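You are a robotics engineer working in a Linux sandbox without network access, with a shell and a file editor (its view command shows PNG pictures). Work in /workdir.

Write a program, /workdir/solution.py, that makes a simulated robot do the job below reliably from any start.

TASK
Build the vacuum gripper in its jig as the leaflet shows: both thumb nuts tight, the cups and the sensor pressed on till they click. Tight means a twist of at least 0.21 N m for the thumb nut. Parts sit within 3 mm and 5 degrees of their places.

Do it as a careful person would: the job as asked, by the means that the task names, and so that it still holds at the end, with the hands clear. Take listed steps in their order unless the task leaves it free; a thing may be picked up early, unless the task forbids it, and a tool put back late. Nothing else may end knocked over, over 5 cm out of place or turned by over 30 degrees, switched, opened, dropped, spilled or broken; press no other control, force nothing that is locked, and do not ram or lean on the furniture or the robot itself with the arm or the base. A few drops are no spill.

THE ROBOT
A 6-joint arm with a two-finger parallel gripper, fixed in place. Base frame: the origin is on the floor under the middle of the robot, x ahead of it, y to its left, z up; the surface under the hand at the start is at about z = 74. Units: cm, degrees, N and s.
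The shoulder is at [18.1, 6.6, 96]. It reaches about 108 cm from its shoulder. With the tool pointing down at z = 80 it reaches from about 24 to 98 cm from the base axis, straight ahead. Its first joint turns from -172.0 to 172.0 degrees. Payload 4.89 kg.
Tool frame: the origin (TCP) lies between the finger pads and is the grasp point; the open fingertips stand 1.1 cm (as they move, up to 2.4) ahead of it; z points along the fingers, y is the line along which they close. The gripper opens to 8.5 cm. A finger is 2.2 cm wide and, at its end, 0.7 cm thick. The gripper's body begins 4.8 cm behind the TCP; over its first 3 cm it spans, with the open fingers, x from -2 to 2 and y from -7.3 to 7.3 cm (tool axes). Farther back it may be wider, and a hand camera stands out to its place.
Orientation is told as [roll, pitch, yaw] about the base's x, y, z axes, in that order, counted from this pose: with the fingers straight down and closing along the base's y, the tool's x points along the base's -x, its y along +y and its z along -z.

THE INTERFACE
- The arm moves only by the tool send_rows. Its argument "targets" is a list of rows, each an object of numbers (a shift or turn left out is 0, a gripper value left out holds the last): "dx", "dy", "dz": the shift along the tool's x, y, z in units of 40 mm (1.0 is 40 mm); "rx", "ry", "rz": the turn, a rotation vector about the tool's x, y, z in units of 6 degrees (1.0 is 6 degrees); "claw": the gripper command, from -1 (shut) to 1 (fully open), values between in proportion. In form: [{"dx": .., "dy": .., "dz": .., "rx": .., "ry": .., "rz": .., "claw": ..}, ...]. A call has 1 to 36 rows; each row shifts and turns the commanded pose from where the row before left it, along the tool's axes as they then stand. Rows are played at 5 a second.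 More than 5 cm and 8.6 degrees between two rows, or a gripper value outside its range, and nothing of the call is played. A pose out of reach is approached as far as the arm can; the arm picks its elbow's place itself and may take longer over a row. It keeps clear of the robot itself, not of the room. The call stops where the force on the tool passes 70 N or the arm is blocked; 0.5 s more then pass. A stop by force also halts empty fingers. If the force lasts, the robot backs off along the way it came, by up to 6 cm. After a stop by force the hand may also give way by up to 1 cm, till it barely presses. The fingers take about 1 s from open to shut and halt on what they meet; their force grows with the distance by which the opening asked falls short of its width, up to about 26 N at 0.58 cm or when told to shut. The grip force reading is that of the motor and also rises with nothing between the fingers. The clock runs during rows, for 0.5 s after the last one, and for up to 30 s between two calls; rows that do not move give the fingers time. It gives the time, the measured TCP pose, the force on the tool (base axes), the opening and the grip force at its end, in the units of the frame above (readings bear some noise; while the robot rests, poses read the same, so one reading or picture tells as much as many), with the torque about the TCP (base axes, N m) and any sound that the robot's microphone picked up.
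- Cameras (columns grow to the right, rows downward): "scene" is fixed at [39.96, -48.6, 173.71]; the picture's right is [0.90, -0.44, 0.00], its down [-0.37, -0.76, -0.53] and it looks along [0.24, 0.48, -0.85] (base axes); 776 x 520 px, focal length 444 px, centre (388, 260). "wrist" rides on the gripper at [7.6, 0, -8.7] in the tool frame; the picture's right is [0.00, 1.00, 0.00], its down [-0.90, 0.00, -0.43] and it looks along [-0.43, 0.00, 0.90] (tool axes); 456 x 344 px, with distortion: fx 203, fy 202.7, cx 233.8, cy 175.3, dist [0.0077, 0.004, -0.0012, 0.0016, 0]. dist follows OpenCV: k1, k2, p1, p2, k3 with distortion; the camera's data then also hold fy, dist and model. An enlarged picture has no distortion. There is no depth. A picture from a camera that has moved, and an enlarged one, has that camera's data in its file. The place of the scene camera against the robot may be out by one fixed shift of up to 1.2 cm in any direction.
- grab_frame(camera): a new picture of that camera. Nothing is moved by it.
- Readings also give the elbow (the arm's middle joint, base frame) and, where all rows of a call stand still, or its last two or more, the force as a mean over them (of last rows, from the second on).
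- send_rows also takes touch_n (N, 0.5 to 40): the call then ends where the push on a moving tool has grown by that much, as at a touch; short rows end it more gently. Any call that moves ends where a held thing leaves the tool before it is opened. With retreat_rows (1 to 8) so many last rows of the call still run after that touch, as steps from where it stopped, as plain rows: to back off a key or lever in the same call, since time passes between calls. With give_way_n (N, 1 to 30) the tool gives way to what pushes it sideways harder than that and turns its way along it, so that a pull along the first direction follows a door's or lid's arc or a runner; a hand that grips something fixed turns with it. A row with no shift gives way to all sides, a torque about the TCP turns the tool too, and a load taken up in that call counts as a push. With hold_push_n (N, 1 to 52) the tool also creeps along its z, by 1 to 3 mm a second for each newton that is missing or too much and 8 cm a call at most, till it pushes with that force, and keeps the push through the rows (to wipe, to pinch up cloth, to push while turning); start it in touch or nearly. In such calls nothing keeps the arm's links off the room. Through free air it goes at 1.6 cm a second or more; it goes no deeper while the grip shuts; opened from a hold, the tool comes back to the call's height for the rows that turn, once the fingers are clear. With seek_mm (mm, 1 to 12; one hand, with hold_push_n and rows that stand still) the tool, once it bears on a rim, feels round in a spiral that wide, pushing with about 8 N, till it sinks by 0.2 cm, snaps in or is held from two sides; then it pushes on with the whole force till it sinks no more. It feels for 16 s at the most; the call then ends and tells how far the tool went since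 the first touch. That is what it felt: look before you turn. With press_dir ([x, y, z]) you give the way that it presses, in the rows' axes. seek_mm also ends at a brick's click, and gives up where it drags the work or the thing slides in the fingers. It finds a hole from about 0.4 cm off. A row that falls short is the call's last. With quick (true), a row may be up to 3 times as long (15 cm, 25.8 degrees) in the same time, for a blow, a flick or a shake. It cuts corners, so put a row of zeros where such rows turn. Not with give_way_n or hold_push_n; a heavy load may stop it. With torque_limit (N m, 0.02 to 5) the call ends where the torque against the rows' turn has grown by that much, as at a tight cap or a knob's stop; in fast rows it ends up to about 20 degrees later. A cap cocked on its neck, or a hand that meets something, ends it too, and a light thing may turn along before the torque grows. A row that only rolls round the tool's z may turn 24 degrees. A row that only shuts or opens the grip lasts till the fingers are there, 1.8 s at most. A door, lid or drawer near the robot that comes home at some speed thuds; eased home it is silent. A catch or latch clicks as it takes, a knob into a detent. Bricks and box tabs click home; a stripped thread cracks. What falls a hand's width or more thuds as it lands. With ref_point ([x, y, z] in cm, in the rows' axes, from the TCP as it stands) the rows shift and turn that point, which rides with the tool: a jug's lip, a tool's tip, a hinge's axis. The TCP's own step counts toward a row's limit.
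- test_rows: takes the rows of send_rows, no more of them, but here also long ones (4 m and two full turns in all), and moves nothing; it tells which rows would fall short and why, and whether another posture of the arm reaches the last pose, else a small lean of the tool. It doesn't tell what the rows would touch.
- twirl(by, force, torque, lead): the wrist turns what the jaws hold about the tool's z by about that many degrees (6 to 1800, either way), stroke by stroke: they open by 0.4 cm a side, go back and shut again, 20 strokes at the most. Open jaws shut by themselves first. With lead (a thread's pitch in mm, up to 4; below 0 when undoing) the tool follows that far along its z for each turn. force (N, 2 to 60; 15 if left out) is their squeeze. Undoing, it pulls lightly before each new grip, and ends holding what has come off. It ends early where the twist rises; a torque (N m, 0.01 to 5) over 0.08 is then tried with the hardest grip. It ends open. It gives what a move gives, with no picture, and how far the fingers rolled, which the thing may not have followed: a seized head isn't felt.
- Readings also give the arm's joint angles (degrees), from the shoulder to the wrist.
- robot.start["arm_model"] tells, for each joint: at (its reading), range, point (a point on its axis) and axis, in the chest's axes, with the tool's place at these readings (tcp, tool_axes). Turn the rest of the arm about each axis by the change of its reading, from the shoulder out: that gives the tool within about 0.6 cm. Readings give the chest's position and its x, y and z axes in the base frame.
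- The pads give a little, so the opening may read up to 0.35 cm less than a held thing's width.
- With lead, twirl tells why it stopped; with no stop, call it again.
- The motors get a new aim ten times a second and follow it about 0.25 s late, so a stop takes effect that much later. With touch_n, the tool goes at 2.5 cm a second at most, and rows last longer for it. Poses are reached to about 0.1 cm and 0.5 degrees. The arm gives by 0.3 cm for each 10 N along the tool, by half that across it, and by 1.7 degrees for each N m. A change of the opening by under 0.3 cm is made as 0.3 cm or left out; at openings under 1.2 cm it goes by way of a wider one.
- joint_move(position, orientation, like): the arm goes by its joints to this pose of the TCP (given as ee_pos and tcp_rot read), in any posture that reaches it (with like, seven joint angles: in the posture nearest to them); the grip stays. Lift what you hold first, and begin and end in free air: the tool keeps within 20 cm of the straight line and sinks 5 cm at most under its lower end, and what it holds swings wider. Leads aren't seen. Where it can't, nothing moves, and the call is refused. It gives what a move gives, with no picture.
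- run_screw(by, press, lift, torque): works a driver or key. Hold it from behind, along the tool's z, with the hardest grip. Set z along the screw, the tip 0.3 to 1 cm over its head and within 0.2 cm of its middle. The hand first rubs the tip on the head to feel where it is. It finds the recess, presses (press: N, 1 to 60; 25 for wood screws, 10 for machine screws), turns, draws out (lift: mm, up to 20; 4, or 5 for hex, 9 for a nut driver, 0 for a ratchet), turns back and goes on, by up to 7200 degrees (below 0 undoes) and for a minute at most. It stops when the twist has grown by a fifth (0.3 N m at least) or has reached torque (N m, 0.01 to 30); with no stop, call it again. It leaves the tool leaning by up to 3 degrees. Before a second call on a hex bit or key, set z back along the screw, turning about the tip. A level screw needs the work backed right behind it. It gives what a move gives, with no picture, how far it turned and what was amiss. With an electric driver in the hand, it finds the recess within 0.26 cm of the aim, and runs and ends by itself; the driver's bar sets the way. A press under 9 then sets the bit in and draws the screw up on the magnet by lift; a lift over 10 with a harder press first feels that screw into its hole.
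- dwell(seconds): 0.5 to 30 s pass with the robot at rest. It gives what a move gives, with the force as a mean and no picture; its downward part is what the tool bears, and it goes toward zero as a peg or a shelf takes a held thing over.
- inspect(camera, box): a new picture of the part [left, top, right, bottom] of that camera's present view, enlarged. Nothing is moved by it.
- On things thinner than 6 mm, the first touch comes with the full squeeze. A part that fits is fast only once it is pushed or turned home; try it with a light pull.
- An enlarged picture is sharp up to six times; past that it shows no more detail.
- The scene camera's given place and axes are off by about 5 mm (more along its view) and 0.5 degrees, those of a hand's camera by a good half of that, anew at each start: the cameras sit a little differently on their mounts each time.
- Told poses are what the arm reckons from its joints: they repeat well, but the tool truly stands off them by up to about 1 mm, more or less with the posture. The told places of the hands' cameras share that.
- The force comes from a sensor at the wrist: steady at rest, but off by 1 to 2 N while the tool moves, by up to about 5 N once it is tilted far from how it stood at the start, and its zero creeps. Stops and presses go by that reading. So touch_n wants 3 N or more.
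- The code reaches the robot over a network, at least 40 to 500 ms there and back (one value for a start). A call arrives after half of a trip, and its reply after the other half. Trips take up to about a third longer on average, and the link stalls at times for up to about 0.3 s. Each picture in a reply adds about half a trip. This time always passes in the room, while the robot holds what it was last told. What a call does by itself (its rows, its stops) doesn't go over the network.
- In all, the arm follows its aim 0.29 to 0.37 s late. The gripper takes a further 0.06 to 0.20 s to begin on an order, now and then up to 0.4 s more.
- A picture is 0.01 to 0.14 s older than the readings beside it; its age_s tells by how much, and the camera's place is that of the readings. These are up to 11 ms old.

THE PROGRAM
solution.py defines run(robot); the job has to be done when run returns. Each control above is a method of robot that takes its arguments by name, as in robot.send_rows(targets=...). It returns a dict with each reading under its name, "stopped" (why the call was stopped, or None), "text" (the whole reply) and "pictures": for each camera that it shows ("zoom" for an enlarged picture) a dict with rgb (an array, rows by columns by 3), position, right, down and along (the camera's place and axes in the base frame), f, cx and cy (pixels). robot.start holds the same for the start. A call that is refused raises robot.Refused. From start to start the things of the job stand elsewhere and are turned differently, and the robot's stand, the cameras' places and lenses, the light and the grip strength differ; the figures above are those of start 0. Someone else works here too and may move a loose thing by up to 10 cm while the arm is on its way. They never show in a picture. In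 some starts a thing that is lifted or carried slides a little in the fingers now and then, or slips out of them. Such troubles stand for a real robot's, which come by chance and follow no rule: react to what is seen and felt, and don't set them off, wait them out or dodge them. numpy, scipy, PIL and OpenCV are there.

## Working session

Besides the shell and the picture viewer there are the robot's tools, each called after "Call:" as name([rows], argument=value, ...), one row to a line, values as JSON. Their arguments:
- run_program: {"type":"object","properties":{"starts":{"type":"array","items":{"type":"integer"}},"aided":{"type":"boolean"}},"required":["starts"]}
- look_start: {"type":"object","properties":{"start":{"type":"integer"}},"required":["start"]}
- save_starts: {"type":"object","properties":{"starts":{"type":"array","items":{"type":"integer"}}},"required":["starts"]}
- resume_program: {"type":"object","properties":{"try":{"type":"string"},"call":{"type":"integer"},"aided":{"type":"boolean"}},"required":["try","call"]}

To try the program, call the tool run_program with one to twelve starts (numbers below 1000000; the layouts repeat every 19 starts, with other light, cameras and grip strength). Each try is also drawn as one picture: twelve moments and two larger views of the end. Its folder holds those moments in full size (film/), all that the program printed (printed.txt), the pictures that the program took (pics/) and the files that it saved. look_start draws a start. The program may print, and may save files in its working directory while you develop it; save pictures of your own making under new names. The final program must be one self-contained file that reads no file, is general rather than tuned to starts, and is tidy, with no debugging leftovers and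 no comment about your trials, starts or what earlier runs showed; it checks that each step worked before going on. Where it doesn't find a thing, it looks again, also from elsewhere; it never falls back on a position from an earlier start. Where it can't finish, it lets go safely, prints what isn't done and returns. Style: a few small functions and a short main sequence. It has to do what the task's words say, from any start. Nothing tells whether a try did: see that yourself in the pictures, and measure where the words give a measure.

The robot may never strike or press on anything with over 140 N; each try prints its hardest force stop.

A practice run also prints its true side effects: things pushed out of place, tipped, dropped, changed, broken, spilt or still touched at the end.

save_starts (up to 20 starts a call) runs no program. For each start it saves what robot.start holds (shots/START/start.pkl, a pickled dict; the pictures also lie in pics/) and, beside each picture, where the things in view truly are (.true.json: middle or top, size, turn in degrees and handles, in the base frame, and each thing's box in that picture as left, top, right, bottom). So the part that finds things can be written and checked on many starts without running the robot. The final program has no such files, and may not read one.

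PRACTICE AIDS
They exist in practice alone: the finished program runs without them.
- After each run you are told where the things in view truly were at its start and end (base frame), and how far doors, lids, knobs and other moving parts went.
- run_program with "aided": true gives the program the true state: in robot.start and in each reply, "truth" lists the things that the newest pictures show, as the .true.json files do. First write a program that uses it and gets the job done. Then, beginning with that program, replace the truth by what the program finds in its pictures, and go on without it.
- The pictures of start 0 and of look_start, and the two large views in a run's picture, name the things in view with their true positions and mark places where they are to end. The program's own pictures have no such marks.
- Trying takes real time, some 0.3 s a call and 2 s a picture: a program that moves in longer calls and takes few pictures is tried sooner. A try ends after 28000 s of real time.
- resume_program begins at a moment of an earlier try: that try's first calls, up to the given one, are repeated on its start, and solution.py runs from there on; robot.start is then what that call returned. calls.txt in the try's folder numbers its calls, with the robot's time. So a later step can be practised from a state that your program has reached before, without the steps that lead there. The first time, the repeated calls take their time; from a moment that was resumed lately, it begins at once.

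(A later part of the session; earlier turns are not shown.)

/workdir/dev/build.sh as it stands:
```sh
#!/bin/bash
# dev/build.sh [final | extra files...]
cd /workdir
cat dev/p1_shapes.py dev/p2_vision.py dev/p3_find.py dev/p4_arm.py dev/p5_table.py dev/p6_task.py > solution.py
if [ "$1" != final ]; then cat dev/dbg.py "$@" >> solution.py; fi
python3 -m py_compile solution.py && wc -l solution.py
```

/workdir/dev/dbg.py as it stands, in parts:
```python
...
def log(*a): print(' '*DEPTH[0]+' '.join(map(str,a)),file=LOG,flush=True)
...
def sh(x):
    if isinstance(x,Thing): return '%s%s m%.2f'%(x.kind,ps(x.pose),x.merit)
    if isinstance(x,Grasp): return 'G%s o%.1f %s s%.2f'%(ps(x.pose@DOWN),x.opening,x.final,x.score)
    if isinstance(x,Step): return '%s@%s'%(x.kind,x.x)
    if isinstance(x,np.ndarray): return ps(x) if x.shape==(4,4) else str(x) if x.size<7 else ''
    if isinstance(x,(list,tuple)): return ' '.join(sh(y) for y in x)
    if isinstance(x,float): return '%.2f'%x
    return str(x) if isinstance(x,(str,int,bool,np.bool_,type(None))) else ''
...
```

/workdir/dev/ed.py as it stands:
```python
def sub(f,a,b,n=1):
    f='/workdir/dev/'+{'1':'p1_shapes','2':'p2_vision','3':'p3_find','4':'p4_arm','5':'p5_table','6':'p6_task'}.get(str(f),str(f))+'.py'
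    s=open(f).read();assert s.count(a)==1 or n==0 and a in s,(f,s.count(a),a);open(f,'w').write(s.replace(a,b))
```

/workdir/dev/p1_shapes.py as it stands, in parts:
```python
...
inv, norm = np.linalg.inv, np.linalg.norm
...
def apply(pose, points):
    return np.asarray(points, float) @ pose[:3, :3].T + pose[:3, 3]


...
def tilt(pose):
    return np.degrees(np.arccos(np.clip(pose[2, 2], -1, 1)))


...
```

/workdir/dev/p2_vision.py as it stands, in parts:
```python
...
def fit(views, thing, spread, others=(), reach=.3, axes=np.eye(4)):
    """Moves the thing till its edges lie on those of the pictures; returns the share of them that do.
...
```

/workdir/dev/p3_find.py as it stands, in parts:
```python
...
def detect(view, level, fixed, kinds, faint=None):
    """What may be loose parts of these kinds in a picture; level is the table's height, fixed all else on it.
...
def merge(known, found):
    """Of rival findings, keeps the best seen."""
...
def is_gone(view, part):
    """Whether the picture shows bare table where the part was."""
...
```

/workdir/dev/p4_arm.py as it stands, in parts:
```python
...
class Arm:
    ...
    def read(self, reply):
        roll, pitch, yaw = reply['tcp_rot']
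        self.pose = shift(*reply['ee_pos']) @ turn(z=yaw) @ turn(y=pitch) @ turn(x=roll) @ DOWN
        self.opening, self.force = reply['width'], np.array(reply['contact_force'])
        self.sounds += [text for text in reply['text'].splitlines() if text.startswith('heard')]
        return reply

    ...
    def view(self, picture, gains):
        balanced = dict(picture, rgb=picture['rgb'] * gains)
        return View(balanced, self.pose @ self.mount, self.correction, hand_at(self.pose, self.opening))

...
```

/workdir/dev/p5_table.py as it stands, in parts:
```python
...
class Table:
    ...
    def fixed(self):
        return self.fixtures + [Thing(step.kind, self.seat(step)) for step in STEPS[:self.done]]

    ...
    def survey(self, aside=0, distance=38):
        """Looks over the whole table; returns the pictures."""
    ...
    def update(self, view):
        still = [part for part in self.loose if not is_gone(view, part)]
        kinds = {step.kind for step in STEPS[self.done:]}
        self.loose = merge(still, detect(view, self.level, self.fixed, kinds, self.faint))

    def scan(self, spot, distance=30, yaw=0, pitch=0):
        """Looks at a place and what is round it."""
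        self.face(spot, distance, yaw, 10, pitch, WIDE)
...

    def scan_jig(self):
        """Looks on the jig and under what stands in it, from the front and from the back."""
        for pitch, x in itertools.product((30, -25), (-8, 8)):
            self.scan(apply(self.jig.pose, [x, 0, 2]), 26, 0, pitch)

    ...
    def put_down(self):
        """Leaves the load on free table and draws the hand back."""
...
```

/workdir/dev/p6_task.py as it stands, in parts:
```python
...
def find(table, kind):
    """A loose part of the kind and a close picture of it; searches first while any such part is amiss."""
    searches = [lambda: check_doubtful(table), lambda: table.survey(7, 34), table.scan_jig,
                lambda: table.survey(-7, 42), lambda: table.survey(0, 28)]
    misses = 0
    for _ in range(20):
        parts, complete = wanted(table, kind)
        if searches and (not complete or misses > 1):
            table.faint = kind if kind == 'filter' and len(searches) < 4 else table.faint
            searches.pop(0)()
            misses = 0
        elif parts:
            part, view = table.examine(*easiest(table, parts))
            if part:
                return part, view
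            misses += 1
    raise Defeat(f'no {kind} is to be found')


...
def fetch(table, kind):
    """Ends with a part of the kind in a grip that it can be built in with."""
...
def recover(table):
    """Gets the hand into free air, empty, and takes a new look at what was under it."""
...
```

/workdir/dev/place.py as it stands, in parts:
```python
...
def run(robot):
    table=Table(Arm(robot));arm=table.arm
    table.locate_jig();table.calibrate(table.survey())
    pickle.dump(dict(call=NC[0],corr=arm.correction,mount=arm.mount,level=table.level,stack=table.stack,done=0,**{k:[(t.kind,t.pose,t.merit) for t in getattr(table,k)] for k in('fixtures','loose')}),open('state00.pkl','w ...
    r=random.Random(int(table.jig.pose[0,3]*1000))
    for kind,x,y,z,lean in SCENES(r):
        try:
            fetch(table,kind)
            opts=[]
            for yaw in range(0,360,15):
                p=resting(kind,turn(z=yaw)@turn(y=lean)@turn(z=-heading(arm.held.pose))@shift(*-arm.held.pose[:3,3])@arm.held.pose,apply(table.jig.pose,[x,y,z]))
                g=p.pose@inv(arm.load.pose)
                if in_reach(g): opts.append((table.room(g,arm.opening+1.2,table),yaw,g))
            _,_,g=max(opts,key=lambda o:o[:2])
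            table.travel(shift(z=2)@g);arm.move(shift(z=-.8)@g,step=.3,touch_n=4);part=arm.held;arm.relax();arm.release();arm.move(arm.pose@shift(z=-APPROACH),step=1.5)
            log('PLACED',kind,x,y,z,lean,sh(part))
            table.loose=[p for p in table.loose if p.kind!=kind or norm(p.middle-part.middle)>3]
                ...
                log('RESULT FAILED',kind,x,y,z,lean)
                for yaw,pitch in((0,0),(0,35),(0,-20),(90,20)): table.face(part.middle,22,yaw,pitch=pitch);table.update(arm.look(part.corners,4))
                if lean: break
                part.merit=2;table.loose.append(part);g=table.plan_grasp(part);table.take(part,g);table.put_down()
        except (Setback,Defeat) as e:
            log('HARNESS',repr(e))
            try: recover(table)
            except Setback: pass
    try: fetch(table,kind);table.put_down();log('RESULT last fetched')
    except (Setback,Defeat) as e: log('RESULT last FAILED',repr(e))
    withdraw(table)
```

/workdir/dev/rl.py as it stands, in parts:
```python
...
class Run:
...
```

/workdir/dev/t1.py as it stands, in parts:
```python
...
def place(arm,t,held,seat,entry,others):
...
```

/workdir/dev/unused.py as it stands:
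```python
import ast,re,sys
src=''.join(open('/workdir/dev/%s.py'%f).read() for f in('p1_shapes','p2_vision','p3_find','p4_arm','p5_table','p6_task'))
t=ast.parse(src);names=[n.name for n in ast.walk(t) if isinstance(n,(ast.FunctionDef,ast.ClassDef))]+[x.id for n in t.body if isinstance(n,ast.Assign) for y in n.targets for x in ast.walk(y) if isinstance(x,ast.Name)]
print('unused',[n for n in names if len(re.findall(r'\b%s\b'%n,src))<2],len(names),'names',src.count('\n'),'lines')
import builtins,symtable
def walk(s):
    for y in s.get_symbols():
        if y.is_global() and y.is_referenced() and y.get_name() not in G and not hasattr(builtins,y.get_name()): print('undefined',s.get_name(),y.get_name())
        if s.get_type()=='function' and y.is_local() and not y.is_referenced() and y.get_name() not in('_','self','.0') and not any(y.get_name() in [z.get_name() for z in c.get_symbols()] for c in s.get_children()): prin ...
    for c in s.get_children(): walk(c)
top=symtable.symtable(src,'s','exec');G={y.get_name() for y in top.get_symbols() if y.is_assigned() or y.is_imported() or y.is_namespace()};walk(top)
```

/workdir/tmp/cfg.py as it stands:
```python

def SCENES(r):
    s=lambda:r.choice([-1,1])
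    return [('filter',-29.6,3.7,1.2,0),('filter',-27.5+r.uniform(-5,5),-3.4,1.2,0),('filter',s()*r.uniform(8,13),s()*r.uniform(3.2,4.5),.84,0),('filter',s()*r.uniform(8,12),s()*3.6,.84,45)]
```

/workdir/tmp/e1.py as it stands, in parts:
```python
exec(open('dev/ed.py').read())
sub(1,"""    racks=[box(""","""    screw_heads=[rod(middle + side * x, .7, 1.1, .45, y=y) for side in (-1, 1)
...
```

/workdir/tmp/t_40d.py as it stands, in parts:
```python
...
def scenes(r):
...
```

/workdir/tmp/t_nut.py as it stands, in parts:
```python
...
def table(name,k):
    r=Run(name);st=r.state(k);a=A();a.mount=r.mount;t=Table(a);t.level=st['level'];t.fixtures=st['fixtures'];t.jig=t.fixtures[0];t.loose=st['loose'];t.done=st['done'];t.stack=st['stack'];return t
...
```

```bash
cd /workdir; cat > tmp/e2.py <<'E'
exec(open('dev/ed.py').read())
sub(6,"""            table.faint = kind if kind == 'filter' and len(searches) < 4 else table.faint
""","")
sub(6,"lambda: table.survey(7, 34), table.scan_jig,","lambda: table.survey(7, 34), lambda: table.scan_jig(kind),")
sub(5,'''    def scan_jig(self):
        """Looks on the jig and under what stands in it, from the front and from the back."""
''','''    def scan_jig(self, kind):
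        """Looks on the jig and under what stands in it, from the front and from the back.

        The white filter hardly shows on the fixtures; once it is missed, it is sought there too."""
        self.faint = kind if kind == 'filter' else None
''')
E
python3 tmp/e2.py
cat > tmp/t_40f.py <<'E'
exec(open('tmp/t_40d.py').read().split("def lighter")[0])
for run in sys.argv[1:]:
    r=Run(run);fixed=r.st['fixtures'];known=[p for p in r.st['loose'] if p.kind!='filter']
    for s in scenes(r):
        t0=time.time();L=list(known);out=[]
        for k,n in enumerate(s['wide'][16:]):
            v=r.view(n)
            L=merge([p for p in L if not is_gone(v,p)],detect(v,r.level,fixed,{'filter'},'filter'))
            if k in(3,11,19): out.append(' '.join('%s%.2f/%d@%.0f,%.0f'%('OK' if norm(p.middle-s['part'].middle)<1.6 else 'x',p.merit,tilt(p.pose),*apply(inv(fixed[0].pose),p.middle)[:2]) for p in L if p.kind=='filter'))
        C=[]
        for n in s['close']:
            v=r.view(n)
            for p in [p for p in L if p.kind=='filter' and norm(p.middle-s['part'].middle)<1.6]:
                q=copy.copy(p);C.append('%.2f(%.1f)'%(.9+fit([v],q,[.3,.3,.3,2,2,2],fixed),norm(q.middle-s['part'].middle)))
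            f=[p for p in detect(v,r.level,fixed,{'filter'},'filter') if norm(p.middle-s['part'].middle)<1.6];C.append('d%.2f;'%f[0].merit if f else '-;')
        print(run,len(s['wide']),' | '.join(out),'\n    close',' '.join(C),'%.0fs'%(time.time()-t0),flush=True)
E
(python3 tmp/t_40f.py 040_start3 040_start5 > tmp/a.txt 2>&1 &  python3 tmp/t_40f.py 040_start1015 040_start1013 > tmp/b.txt 2>&1; wait); cat tmp/a.txt tmp/b.txt
```

```text
040_start3 36  | OK1.89/0@-29,3 x1.33/90@-4,5 x1.18/89@8,-4 | OK1.89/0@-29,3 x1.33/90@-4,5 x1.18/89@8,-4 
    close 1.56(0.8) d2.00; 1.78(0.6) d2.05; 1.45(0.9) d1.55; 1.55(0.8) d1.99; 7s
040_start3 36 x1.26/89@8,-3 | OK1.89/0@-32,-3 x1.34/89@-4,5 x1.26/89@8,-3 x1.20/89@8,-4 x1.15/90@5,4 | OK1.89/0@-32,-3 x1.34/89@-4,5 x1.26/89@8,-3 x1.20/89@8,-4 x1.15/90@5,4 
    close 1.77(0.1) d1.98; 1.87(0.1) d2.08; 1.79(0.1) d1.92; 1.82(0.1) d2.13; 7s
040_start3 36 x1.24/89@12,-5 | OK1.72/0@10,-4 x1.24/89@12,-5 x1.14/89@-4,5 | OK1.72/0@10,-4 x1.24/89@12,-5 x1.14/89@-4,5 
    close 1.63(0.1) -; 1.87(0.2) -; 1.64(0.1) -; 1.87(0.2) d1.80; 7s
040_start3 36 OK1.57/90@-9,4 | OK1.74/90@-9,4 x1.18/90@8,-4 | OK1.74/90@-9,4 x1.18/90@8,-4 
    close 1.77(1.0) d1.60; 1.86(1.0) -; 1.77(1.0) d1.71; 1.80(1.0) d1.50; 8s
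040_start5 36 x1.21/90@8,-3 | OK1.88/0@-29,4 x1.23/90@1,4 x1.21/90@8,-3 x1.19/0@-18,-35 x1.16/89@-12,-4 | OK1.88/0@-29,4 x1.23/90@1,4 x1.21/90@8,-3 x1.19/0@-18,-35 x1.16/89@-12,-4 
    close 1.53(0.9) d1.88; 1.82(0.7) -; 1.47(0.9) d1.47; 1.77(0.6) d1.94; 9s
040_start5 36 OK1.70/0@-29,-3 x1.25/89@8,-3 | OK1.81/0@-29,-3 x1.29/90@8,-3 x1.20/89@-18,-35 x1.19/89@1,4 x1.14/90@-5,4 | OK1.81/0@-29,-3 x1.29/90@8,-3 x1.20/89@-18,-35 x1.19/89@1,4 x1.14/90@-5,4 
    close 1.76(0.1) d1.93; 1.82(0.2) d2.10; 1.83(0.1) d1.88; 1.85(0.2) d2.08; 9s
040_start5 38 OK1.20/0@10,-2 | OK1.46/0@10,-3 OK1.20/0@10,-2 | OK1.46/0@10,-3 x1.21/90@-18,-35 OK1.20/0@10,-2 x1.19/89@1,4 x1.16/90@-5,4 
    close 1.78(0.2) 1.69(1.4) d1.64; 1.85(0.1) 1.26(1.1) -; 1.76(0.2) 1.55(1.3) -; 1.86(0.2) 1.10(1.2) -; 10s
040_start5 36 x1.23/89@8,-4 | OK1.38/90@-12,-3 x1.27/90@8,-3 x1.26/90@1,4 x1.23/89@8,-4 x1.20/0@-18,-35 x1.13/90@-5,4 | OK1.38/90@-12,-3 x1.27/90@8,-3 x1.26/90@1,4 x1.23/89@8,-4 x1.20/0@-18,-35 x1.13/90@-5,4 
    close 1.65(1.0) d1.50; 1.77(1.1) -; 1.54(1.0) -; 1.71(1.1) -; 10s
040_start1015 36 x1.28/89@8,-3 | OK1.69/0@-30,4 x1.28/89@8,-3 x1.23/89@8,-4 | OK1.69/0@-30,4 x1.28/89@8,-3 x1.23/89@8,-4 
    close 1.72(0.7) d2.01; 1.66(0.9) d1.89; 1.42(1.0) d1.64; 1.68(0.9) d1.90; 8s
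040_start1015 36 OK1.56/0@-28,-4 x1.25/90@8,-3 | OK1.57/0@-28,-3 x1.25/90@8,-3 | OK1.60/0@-28,-4 x1.25/90@8,-3 
    close 1.63(0.1) d1.81; 1.62(0.2) d1.84; 1.70(0.2) d1.73; 1.75(0.2) d1.94; 8s
040_start1015 40  | OK1.66/0@11,-4 x1.15/89@8,-3 | OK1.66/0@11,-4 x1.20/90@4,4 x1.15/89@8,-3 
    close 1.56(0.2) d1.50; 1.67(0.2) -; 1.64(0.1) d1.42; 1.82(0.2) d1.77; 8s
040_start1015 36 x1.28/89@8,-3 | OK1.67/90@12,4 x1.28/89@8,-3 x1.17/89@8,-4 | OK1.67/90@12,4 x1.28/89@8,-3 x1.20/90@23,6 x1.17/89@8,-4 
    close 1.60(0.9) d1.38; 1.63(0.8) -; 1.60(0.9) d1.67; 1.72(0.9) -; 9s
040_start1013 36 x1.27/0@17,4 | OK1.89/0@-29,4 x1.15/0@12,5 | OK1.89/0@-29,4 x1.15/0@12,5 
    close 1.55(0.9) d1.94; 1.81(0.6) d2.05; 1.16(0.8) d1.49; 1.31(0.9) d2.02; 7s
040_start1013 36 x1.29/0@17,4 | OK1.79/0@-31,-4 x1.15/0@11,4 | OK1.90/0@-31,-3 x1.15/0@11,4 
    close 1.73(0.1) d1.93; 1.77(0.1) d2.01; 1.86(0.0) d1.89; 1.79(0.1) d1.92; 7s
040_start1013 36 x1.34/89@18,4 | OK1.50/0@-13,-4 x1.34/90@-11,-6 x1.23/0@12,5 | OK1.63/0@-13,-4 x1.34/90@-11,-6 x1.23/0@12,5 
    close 1.70(0.1) -; 1.74(0.0) d1.59; 1.60(0.1) d1.40; 1.82(0.2) d1.69; 7s
040_start1013 37 OK1.63/90@-8,4 x1.20/0@17,10 | OK1.72/90@-8,4 x1.17/0@11,5 | OK1.72/90@-8,4 x1.17/0@11,5 
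    close 1.78(0.9) d1.70; 1.76(0.9) d1.45; 1.80(0.9) d1.66; 1.72(0.9) d1.68; 9s
```

```bash
cd /workdir; cat > tmp/e3.py <<'E'
exec(open('dev/ed.py').read())
sub(5,"""        self.loose = merge(still, detect(view, self.level, self.fixed, kinds, self.faint))
""","""        self.loose = merge(still, detect(view, self.level, self.fixed, kinds, self.faint))
        for gleam in [part for part in self.loose if part.kind == self.faint][1:]:
            self.loose.remove(gleam)
""")
E
python3 tmp/e3.py
python3 - <<'E'
s=open('/workdir/dev/place.py').read()
s=s.replace("""            table.survey()
            try: got,_=find(table,kind);log('RESULT found',sh(got),'off %.2f'%norm(got.middle-part.middle))""","""            table.faint=None
            try: got,_=find(table,kind);log('RESULT found',sh(got),'off %.2f'%norm(got.middle-part.middle))""")
s=s.replace("""            fetch(table,kind)
            opts=[]""","""            for k in range(4):
                try: fetch(table,kind);log('RESULT fetched');break
                except Setback as e: log('RESULT setback',repr(e));recover(table)
            opts=[]""")
s=s.replace("""    try: fetch(table,kind);table.put_down();log('RESULT last fetched')
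    except (Setback,Defeat) as e: log('RESULT last FAILED',repr(e))""","""    for k in range(4):
        try: fetch(table,kind);table.put_down();log('RESULT last fetched');break
        except (Setback,Defeat) as e: log('RESULT last setback',repr(e));recover(table)""")
open('/workdir/dev/place.py','w').write(s)
E
dev/build.sh tmp/cfg.py dev/place.py
```

```text
1781 solution.py
```

Call:
run_program(starts=[3,5,1015,1013], aided=true)

```text
start 3: the program ran to its end; ended at 548 s after 282 calls; force stops 0; side effects: none; picture: runs/041_start3/film.png
truly, at the start (base frame, cm): arm flange middle [77.7, 42.9, 78.5], turned 19.0 degrees; flat gasket middle [68.0, 28.5, 75.2], turned -90.0 degrees; vacuum manifold middle [44.7, 11.3, 75.3], turned -110.0 degrees; gripper beam middle [91.9, 21.5, 74.6], turned -106.0 degrees; keeper strip middle [83.6, -28.2, 75.3], turned -81.0 degrees; ejector cartridge middle [52.9, -9.1, 75.6], turned -90.0 degrees; filter cartridge middle [61.8, -45.6, 75.6], turned 84.0 degrees; ejector cartridge middle [55.6, -35.1, 75.6], turned -120.0 degrees; cup stem middle [73.9, -55.5, 76.2], turned 96.0 degrees; cup stem middle [57.7, -47.5, 76.2], turned 133.0 degrees; cup stem middle [72.1, -41.6, 76.2], turned -80.0 degrees; cup stem middle [57.0, -30.0, 76.2], turned -18.0 degrees; thumb nut middle [62.4, 0.5, 74.7], turned -109.0 degrees; thumb nut middle [52.7, 1.7, 74.7], turned -126.0 degrees; suction cup middle [44.5, -33.7, 75.2], turned -70.0 degrees; suction cup middle [60.1, -17.8, 75.2], turned -24.0 degrees
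truly, at the end (base frame, cm): arm flange middle [77.7, 42.9, 78.5], turned 19.0 degrees; flat gasket middle [68.0, 28.5, 75.2], turned -90.0 degrees; vacuum manifold middle [44.7, 11.3, 75.3], turned -110.0 degrees; gripper beam middle [91.9, 21.5, 74.6], turned -106.0 degrees; keeper strip middle [83.6, -28.2, 75.3], turned -81.0 degrees; ejector cartridge middle [52.9, -9.1, 75.6], turned -90.0 degrees; filter cartridge middle [54.1, -15.9, 75.6], turned 36.0 degrees; ejector cartridge middle [55.6, -35.1, 75.6], turned -120.0 degrees; cup stem middle [73.9, -55.5, 76.2], turned 96.0 degrees; cup stem middle [57.7, -47.5, 76.2], turned 133.0 degrees; cup stem middle [72.1, -41.6, 76.2], turned -80.0 degrees; cup stem middle [57.0, -30.0, 76.2], turned -18.0 degrees; thumb nut middle [62.4, 0.5, 74.7], turned -109.0 degrees; thumb nut middle [52.7, 1.7, 74.7], turned -126.0 degrees; suction cup middle [44.5, -33.7, 75.2], turned -70.0 degrees; suction cup middle [59.1, -8.1, 75.2], turned -8.0 degrees

start 5: the program ran to its end; ended at 668 s after 286 calls; force stops 0; side effects: none; picture: runs/041_start5/film.png
truly, at the start (base frame, cm): arm flange middle [83.9, 52.2, 78.5], turned 127.0 degrees; flat gasket middle [72.9, 48.1, 75.2], turned -85.0 degrees; vacuum manifold middle [89.2, 41.5, 75.3], turned 171.0 degrees; gripper beam middle [88.9, 20.6, 74.6], turned -83.0 degrees; keeper strip middle [88.0, -8.5, 75.3], turned -90.0 degrees; ejector cartridge middle [99.0, -14.1, 75.6], turned -32.0 degrees; filter cartridge middle [63.7, 14.7, 75.6], turned -76.0 degrees; ejector cartridge middle [70.5, -5.0, 75.6], turned -16.0 degrees; cup stem middle [76.9, -22.2, 76.2], turned -21.0 degrees; cup stem middle [92.9, -15.4,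 76.2], turned 10.0 degrees; cup stem middle [77.1, -13.5, 76.2], turned -51.0 degrees; cup stem middle [53.2, -3.8, 76.2], turned 37.0 degrees; thumb nut middle [66.6, 20.9, 74.7], turned -161.0 degrees; thumb nut middle [58.8, 31.2, 74.7], turned -28.0 degrees; suction cup middle [64.1, 2.4, 75.2], turned 43.0 degrees; suction cup middle [50.5, -17.2, 75.2], turned 107.0 degrees
truly, at the end (base frame, cm): arm flange middle [83.9, 52.2, 78.5], turned 127.0 degrees; flat gasket middle [72.9, 48.1, 75.2], turned -85.0 degrees; vacuum manifold middle [89.2, 41.5, 75.3], turned 171.0 degrees; gripper beam middle [88.9, 20.6, 74.6], turned -83.0 degrees; keeper strip middle [88.0, -8.5, 75.3], turned -90.0 degrees; ejector cartridge middle [99.0, -14.1, 75.6], turned -32.0 degrees; filter cartridge middle [64.0, 12.0, 75.6], turned -30.0 degrees; ejector cartridge middle [70.5, -5.0, 75.6], turned -16.0 degrees; cup stem middle [76.9, -22.2, 76.2], turned -21.0 degrees; cup stem middle [92.9, -15.4, 76.2], turned 10.0 degrees; cup stem middle [77.1, -13.5, 76.2], turned -51.0 degrees; cup stem middle [53.2, -3.8, 76.2], turned 37.0 degrees; thumb nut middle [66.6, 20.9, 74.7], turned -161.0 degrees; thumb nut middle [58.8, 31.2, 74.7], turned -28.0 degrees; suction cup middle [64.1, 2.4, 75.2], turned 43.0 degrees; suction cup middle [50.5, -17.2, 75.2], turned 107.0 degrees

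start 1015: the program ran to its end; ended at 655 s after 287 calls; force stops 0; side effects: none; picture: runs/041_start1015/film.png
truly, at the start (base frame, cm): arm flange middle [59.7, 17.5, 78.5], turned 34.0 degrees; flat gasket middle [67.6, 29.3, 75.2], turned -90.0 degrees; vacuum manifold middle [58.3, -11.1, 75.3], turned 95.0 degrees; gripper beam middle [85.4, 7.3, 74.6], turned 86.0 degrees; keeper strip middle [84.1, -28.6, 75.3], turned -93.0 degrees; ejector cartridge middle [49.7, -41.8, 75.6], turned -38.0 degrees; filter cartridge middle [57.7, -21.6, 75.6], turned -67.0 degrees; ejector cartridge middle [52.4, -15.1, 75.6], turned 21.0 degrees; cup stem middle [50.1, -3.5, 76.2], turned -71.0 degrees; cup stem middle [84.4, -11.4, 76.2], turned 18.0 degrees; cup stem middle [49.2, -20.5, 76.2], turned -86.0 degrees; cup stem middle [55.2, -37.2, 76.2], turned 46.0 degrees; thumb nut middle [60.5, 8.6, 74.7], turned 94.0 degrees; thumb nut middle [94.3, 32.1, 74.7], turned 79.0 degrees; suction cup middle [73.4, -53.0, 75.2], turned -11.0 degrees; suction cup middle [72.1, -48.1, 75.2], turned 179.0 degrees
truly, at the end (base frame, cm): arm flange middle [59.7, 17.5, 78.5], turned 34.0 degrees; flat gasket middle [67.6, 29.3, 75.2], turned -90.0 degrees; vacuum manifold middle [58.3, -11.1, 75.3], turned 95.0 degrees; gripper beam middle [85.4, 7.3, 74.6], turned 86.0 degrees; keeper strip middle [84.1, -28.6, 75.3], turned -93.0 degrees; ejector cartridge middle [49.7, -41.8, 75.6], turned -38.0 degrees; filter cartridge middle [54.0, 4.1, 75.6], turned -121.0 degrees; ejector cartridge middle [52.4, -15.1, 75.6], turned 21.0 degrees; cup stem middle [50.1, -3.5, 76.2], turned -71.0 degrees; cup stem middle [84.4, -11.4, 76.2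], turned 18.0 degrees; cup stem middle [49.2, -20.5, 76.2], turned -86.0 degrees; cup stem middle [55.2, -37.2, 76.2], turned 46.0 degrees; thumb nut middle [60.5, 8.6, 74.7], turned 94.0 degrees; thumb nut middle [94.3, 32.1, 74.7], turned 79.0 degrees; suction cup middle [73.4, -53.0, 75.2], turned -11.0 degrees; suction cup middle [72.1, -48.1, 75.2], turned 179.0 degrees

start 1013: the program ran to its end; ended at 542 s after 277 calls; force stops 0; side effects: none; picture: runs/041_start1013/film.png
truly, at the start (base frame, cm): arm flange middle [72.8, 8.6, 78.5], turned -119.0 degrees; flat gasket middle [78.0, 33.5, 75.2], turned -90.0 degrees; vacuum manifold middle [68.6, 20.8, 75.3], turned 145.0 degrees; gripper beam middle [89.5, 18.3, 74.6], turned -78.0 degrees; keeper strip middle [94.9, -23.8, 75.3], turned -96.0 degrees; ejector cartridge middle [69.2, -12.0, 75.6], turned 103.0 degrees; filter cartridge middle [64.5, -24.7, 75.6], turned 31.0 degrees; ejector cartridge middle [59.8, -21.2, 75.6], turned 25.0 degrees; cup stem middle [75.9, -28.9, 76.2], turned 15.0 degrees; cup stem middle [71.1, -20.2, 76.2], turned 166.0 degrees; cup stem middle [62.3, -13.3, 76.2], turned 154.0 degrees; cup stem middle [79.3, -43.6, 76.2], turned -162.0 degrees; thumb nut middle [81.0, 46.9, 74.7], turned 79.0 degrees; thumb nut middle [79.1, 22.7, 74.7], turned -45.0 degrees; suction cup middle [64.9, -6.3, 75.2], turned -135.0 degrees; suction cup middle [64.3, -0.7, 75.2], turned -78.0 degrees
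truly, at the end (base frame, cm): arm flange middle [72.8, 8.6, 78.5], turned -119.0 degrees; vacuum manifold middle [68.6, 20.8, 75.3], turned 145.0 degrees; gripper beam middle [89.5, 18.3, 74.6], turned -78.0 degrees; keeper strip middle [94.9, -23.8, 75.3], turned -96.0 degrees; ejector cartridge middle [69.2, -12.0, 75.6], turned 103.0 degrees; filter cartridge middle [64.1, -27.1, 75.6], turned 7.0 degrees; ejector cartridge middle [59.8, -21.2, 75.6], turned 25.0 degrees; cup stem middle [75.9, -28.9, 76.2], turned 15.0 degrees; cup stem middle [71.1, -20.2, 76.2], turned 166.0 degrees; cup stem middle [62.3, -13.3, 76.2], turned 154.0 degrees; cup stem middle [79.3, -43.6, 76.2], turned -162.0 degrees; thumb nut middle [81.0, 46.9, 74.7], turned 79.0 degrees; thumb nut middle [79.1, 22.7, 74.7], turned -45.0 degrees; suction cup middle [64.9, -6.3, 75.2], turned -135.0 degrees; suction cup middle [64.3, -0.7, 75.2], turned -78.0 degrees; suction cup middle [88.4, -43.2, 75.2], turned -60.0 degrees
```

```bash
cd /workdir; dev/build.sh final; grep -E "PLACED|RESULT|HARNESS|!!" runs/041_start*/log.txt | cut -c1-170; awk 'length>120' dev/p*.py; python3 dev/unused.py | grep -v "unused local"
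```

```text
1658 solution.py
runs/041_start1013/log.txt:RESULT fetched
runs/041_start1013/log.txt:PLACED filter -29.6 3.7 1.2 0 filter(78.43 -32.59 74.47|-0.0 -0.2 -29.9) m0.00
runs/041_start1013/log.txt:RESULT found filter(78.23 -32.65 75.28|0.0 -0.0 0.0) m2.09 off 0.84
runs/041_start1013/log.txt:RESULT fetched
runs/041_start1013/log.txt:PLACED filter -31.435465277503504 -3.4 1.2 0 filter(85.53 -34.41 75.44|0.1 -0.6 -44.7) m0.00
runs/041_start1013/log.txt:RESULT found filter(85.60 -34.54 75.28|-0.0 -0.0 0.0) m1.94 off 0.23
runs/041_start1013/log.txt:RESULT fetched
runs/041_start1013/log.txt:PLACED filter -8.477538141597714 -4.384455285283692 0.84 0 filter(86.45 -11.46 74.90|-0.2 -0.3 0.0) m0.00
runs/041_start1013/log.txt:RESULT found filter(86.52 -11.47 75.04|-0.6 -0.8 0.0) m1.64 off 0.14
runs/041_start1013/log.txt:!! put_down Setback('the filter slipped')
runs/041_start1013/log.txt:RESULT setback Setback('the filter slipped')
runs/041_start1013/log.txt:RESULT fetched
runs/041_start1013/log.txt:PLACED filter -11.18790009240463 -3.6 0.84 45 filter(85.58 -13.11 75.23|0.0 44.7 -90.0) m0.00
runs/041_start1013/log.txt:RESULT found filter(85.48 -15.94 75.53|-0.0 89.9 89.0) m1.74 off 0.83
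runs/041_start1013/log.txt:RESULT last fetched
runs/041_start1015/log.txt:RESULT fetched
runs/041_start1015/log.txt:PLACED filter -29.6 3.7 1.2 0 filter(68.32 -37.65 74.39|-0.4 0.1 -15.2) m0.00
runs/041_start1015/log.txt:RESULT found filter(68.18 -37.63 75.19|-0.0 0.0 0.0) m1.98 off 0.81
runs/041_start1015/log.txt:RESULT fetched
runs/041_start1015/log.txt:PLACED filter -30.364132230008014 -3.4 1.2 0 filter(75.42 -38.43 75.46|0.0 -0.6 -15.0) m0.00
runs/041_start1015/log.txt:RESULT found filter(75.52 -38.38 75.19|0.0 -0.0 0.0) m1.79 off 0.30
runs/041_start1015/log.txt:RESULT fetched
runs/041_start1015/log.txt:PLACED filter 11.57105831413638 -4.458610600081187 0.84 0 filter(76.40 3.46 74.92|-0.5 0.0 15.1) m0.00
runs/041_start1015/log.txt:RESULT found filter(76.55 3.51 74.89|-0.0 -0.0 -0.0) m1.44 off 0.16
runs/041_start1015/log.txt:RESULT fetched
runs/041_start1015/log.txt:PLACED filter 11.374439271395138 -3.6 0.84 45 filter(74.78 2.62 75.10|-0.1 45.1 44.8) m0.00
runs/041_start1015/log.txt:RESULT found filter(76.98 4.68 75.64|179.6 89.8 43.4) m1.78 off 0.67
runs/041_start1015/log.txt:RESULT last fetched
runs/041_start3/log.txt:RESULT fetched
runs/041_start3/log.txt:PLACED filter -29.6 3.7 1.2 0 filter(68.26 -37.47 74.47|-0.1 0.1 -14.8) m0.00
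runs/041_start3/log.txt:RESULT found filter(68.19 -37.48 75.23|-0.0 -0.0 -0.0) m1.78 off 0.76
runs/041_start3/log.txt:RESULT fetched
runs/041_start3/log.txt:PLACED filter -27.515376522592902 -3.4 1.2 0 filter(75.38 -35.47 75.47|0.1 -0.5 -15.1) m0.00
runs/041_start3/log.txt:RESULT found filter(75.52 -35.54 75.23|0.0 0.0 -0.0) m1.96 off 0.30
runs/041_start3/log.txt:RESULT fetched
runs/041_start3/log.txt:PLACED filter 11.167152266324782 3.529811007334232 0.84 0 filter(68.60 3.26 74.84|0.1 -0.3 -14.9) m0.00
runs/041_start3/log.txt:RESULT found filter(68.66 3.25 74.93|-0.0 -0.0 -0.0) m1.75 off 0.12
runs/041_start3/log.txt:RESULT fetched
runs/041_start3/log.txt:PLACED filter -9.728101546335367 3.6 0.84 45 filter(69.51 -17.66 75.19|-0.1 45.2 179.9) m0.00
runs/041_start3/log.txt:RESULT found filter(69.58 -17.64 75.52|178.5 90.0 0.0) m1.76 off 0.85
runs/041_start3/log.txt:RESULT last fetched
runs/041_start5/log.txt:RESULT fetched
runs/041_start5/log.txt:PLACED filter -29.6 3.7 1.2 0 filter(73.37 -17.57 74.35|0.6 -0.1 -120.2) m0.00
runs/041_start5/log.txt:RESULT found filter(73.16 -17.59 75.16|-0.0 -0.0 0.0) m2.03 off 0.83
runs/041_start5/log.txt:RESULT fetched
runs/041_start5/log.txt:PLACED filter -30.09628592641735 -3.4 1.2 0 filter(80.39 -18.05 75.33|-0.2 -0.5 -15.0) m0.00
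runs/041_start5/log.txt:RESULT found filter(80.53 -18.02 75.83|179.9 90.0 -88.0) m1.88 off 1.89
runs/041_start5/log.txt:RESULT fetched
runs/041_start5/log.txt:PLACED filter 8.97682959430693 -4.48724909957342 0.84 0 filter(81.51 20.96 74.76|0.3 -0.2 149.7) m0.00
runs/041_start5/log.txt:RESULT found filter(81.51 20.90 74.86|-0.0 -0.0 -0.0) m1.56 off 0.12
runs/041_start5/log.txt:RESULT fetched
runs/041_start5/log.txt:PLACED filter -8.840196003809963 3.6 0.84 45 filter(74.43 3.74 75.12|0.8 45.1 -149.7) m0.00
runs/041_start5/log.txt:RESULT found filter(71.68 2.34 75.52|-179.7 89.9 -152.4) m1.75 off 0.82
runs/041_start5/log.txt:RESULT last fetched
    pickle.dump(dict(call=NC[0],corr=arm.correction,mount=arm.mount,level=table.level,stack=table.stack,done=0,**{k:[(t.kind,t.pose,t.merit) for t in getattr(table,k)] for k in('fixtures','loose')}),open('state00.pkl','wb'))
                p=resting(kind,turn(z=yaw)@turn(y=lean)@turn(z=-heading(arm.held.pose))@shift(*-arm.held.pose[:3,3])@arm.held.pose,apply(table.jig.pose,[x,y,z]))
            table.travel(shift(z=2)@g);arm.move(shift(z=-.8)@g,step=.3,touch_n=4);part=arm.held;arm.relax();arm.release();arm.move(arm.pose@shift(z=-APPROACH),step=1.5)
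                for yaw,pitch in((0,0),(0,35),(0,-20),(90,20)): table.face(part.middle,22,yaw,pitch=pitch);table.update(arm.look(part.corners,4))
unused [] 204 names 1658 lines
```

```bash
cd /workdir; mkdir -p bak/v9; cp dev/p[1-6]_*.py bak/v9/; cp solution.py bak/clean_v9.py; grep -c "DEV ONLY" solution.py; md5sum solution.py
```

```text
0
b45bd53dc3de4287d07d65a647c348b2  solution.py
```

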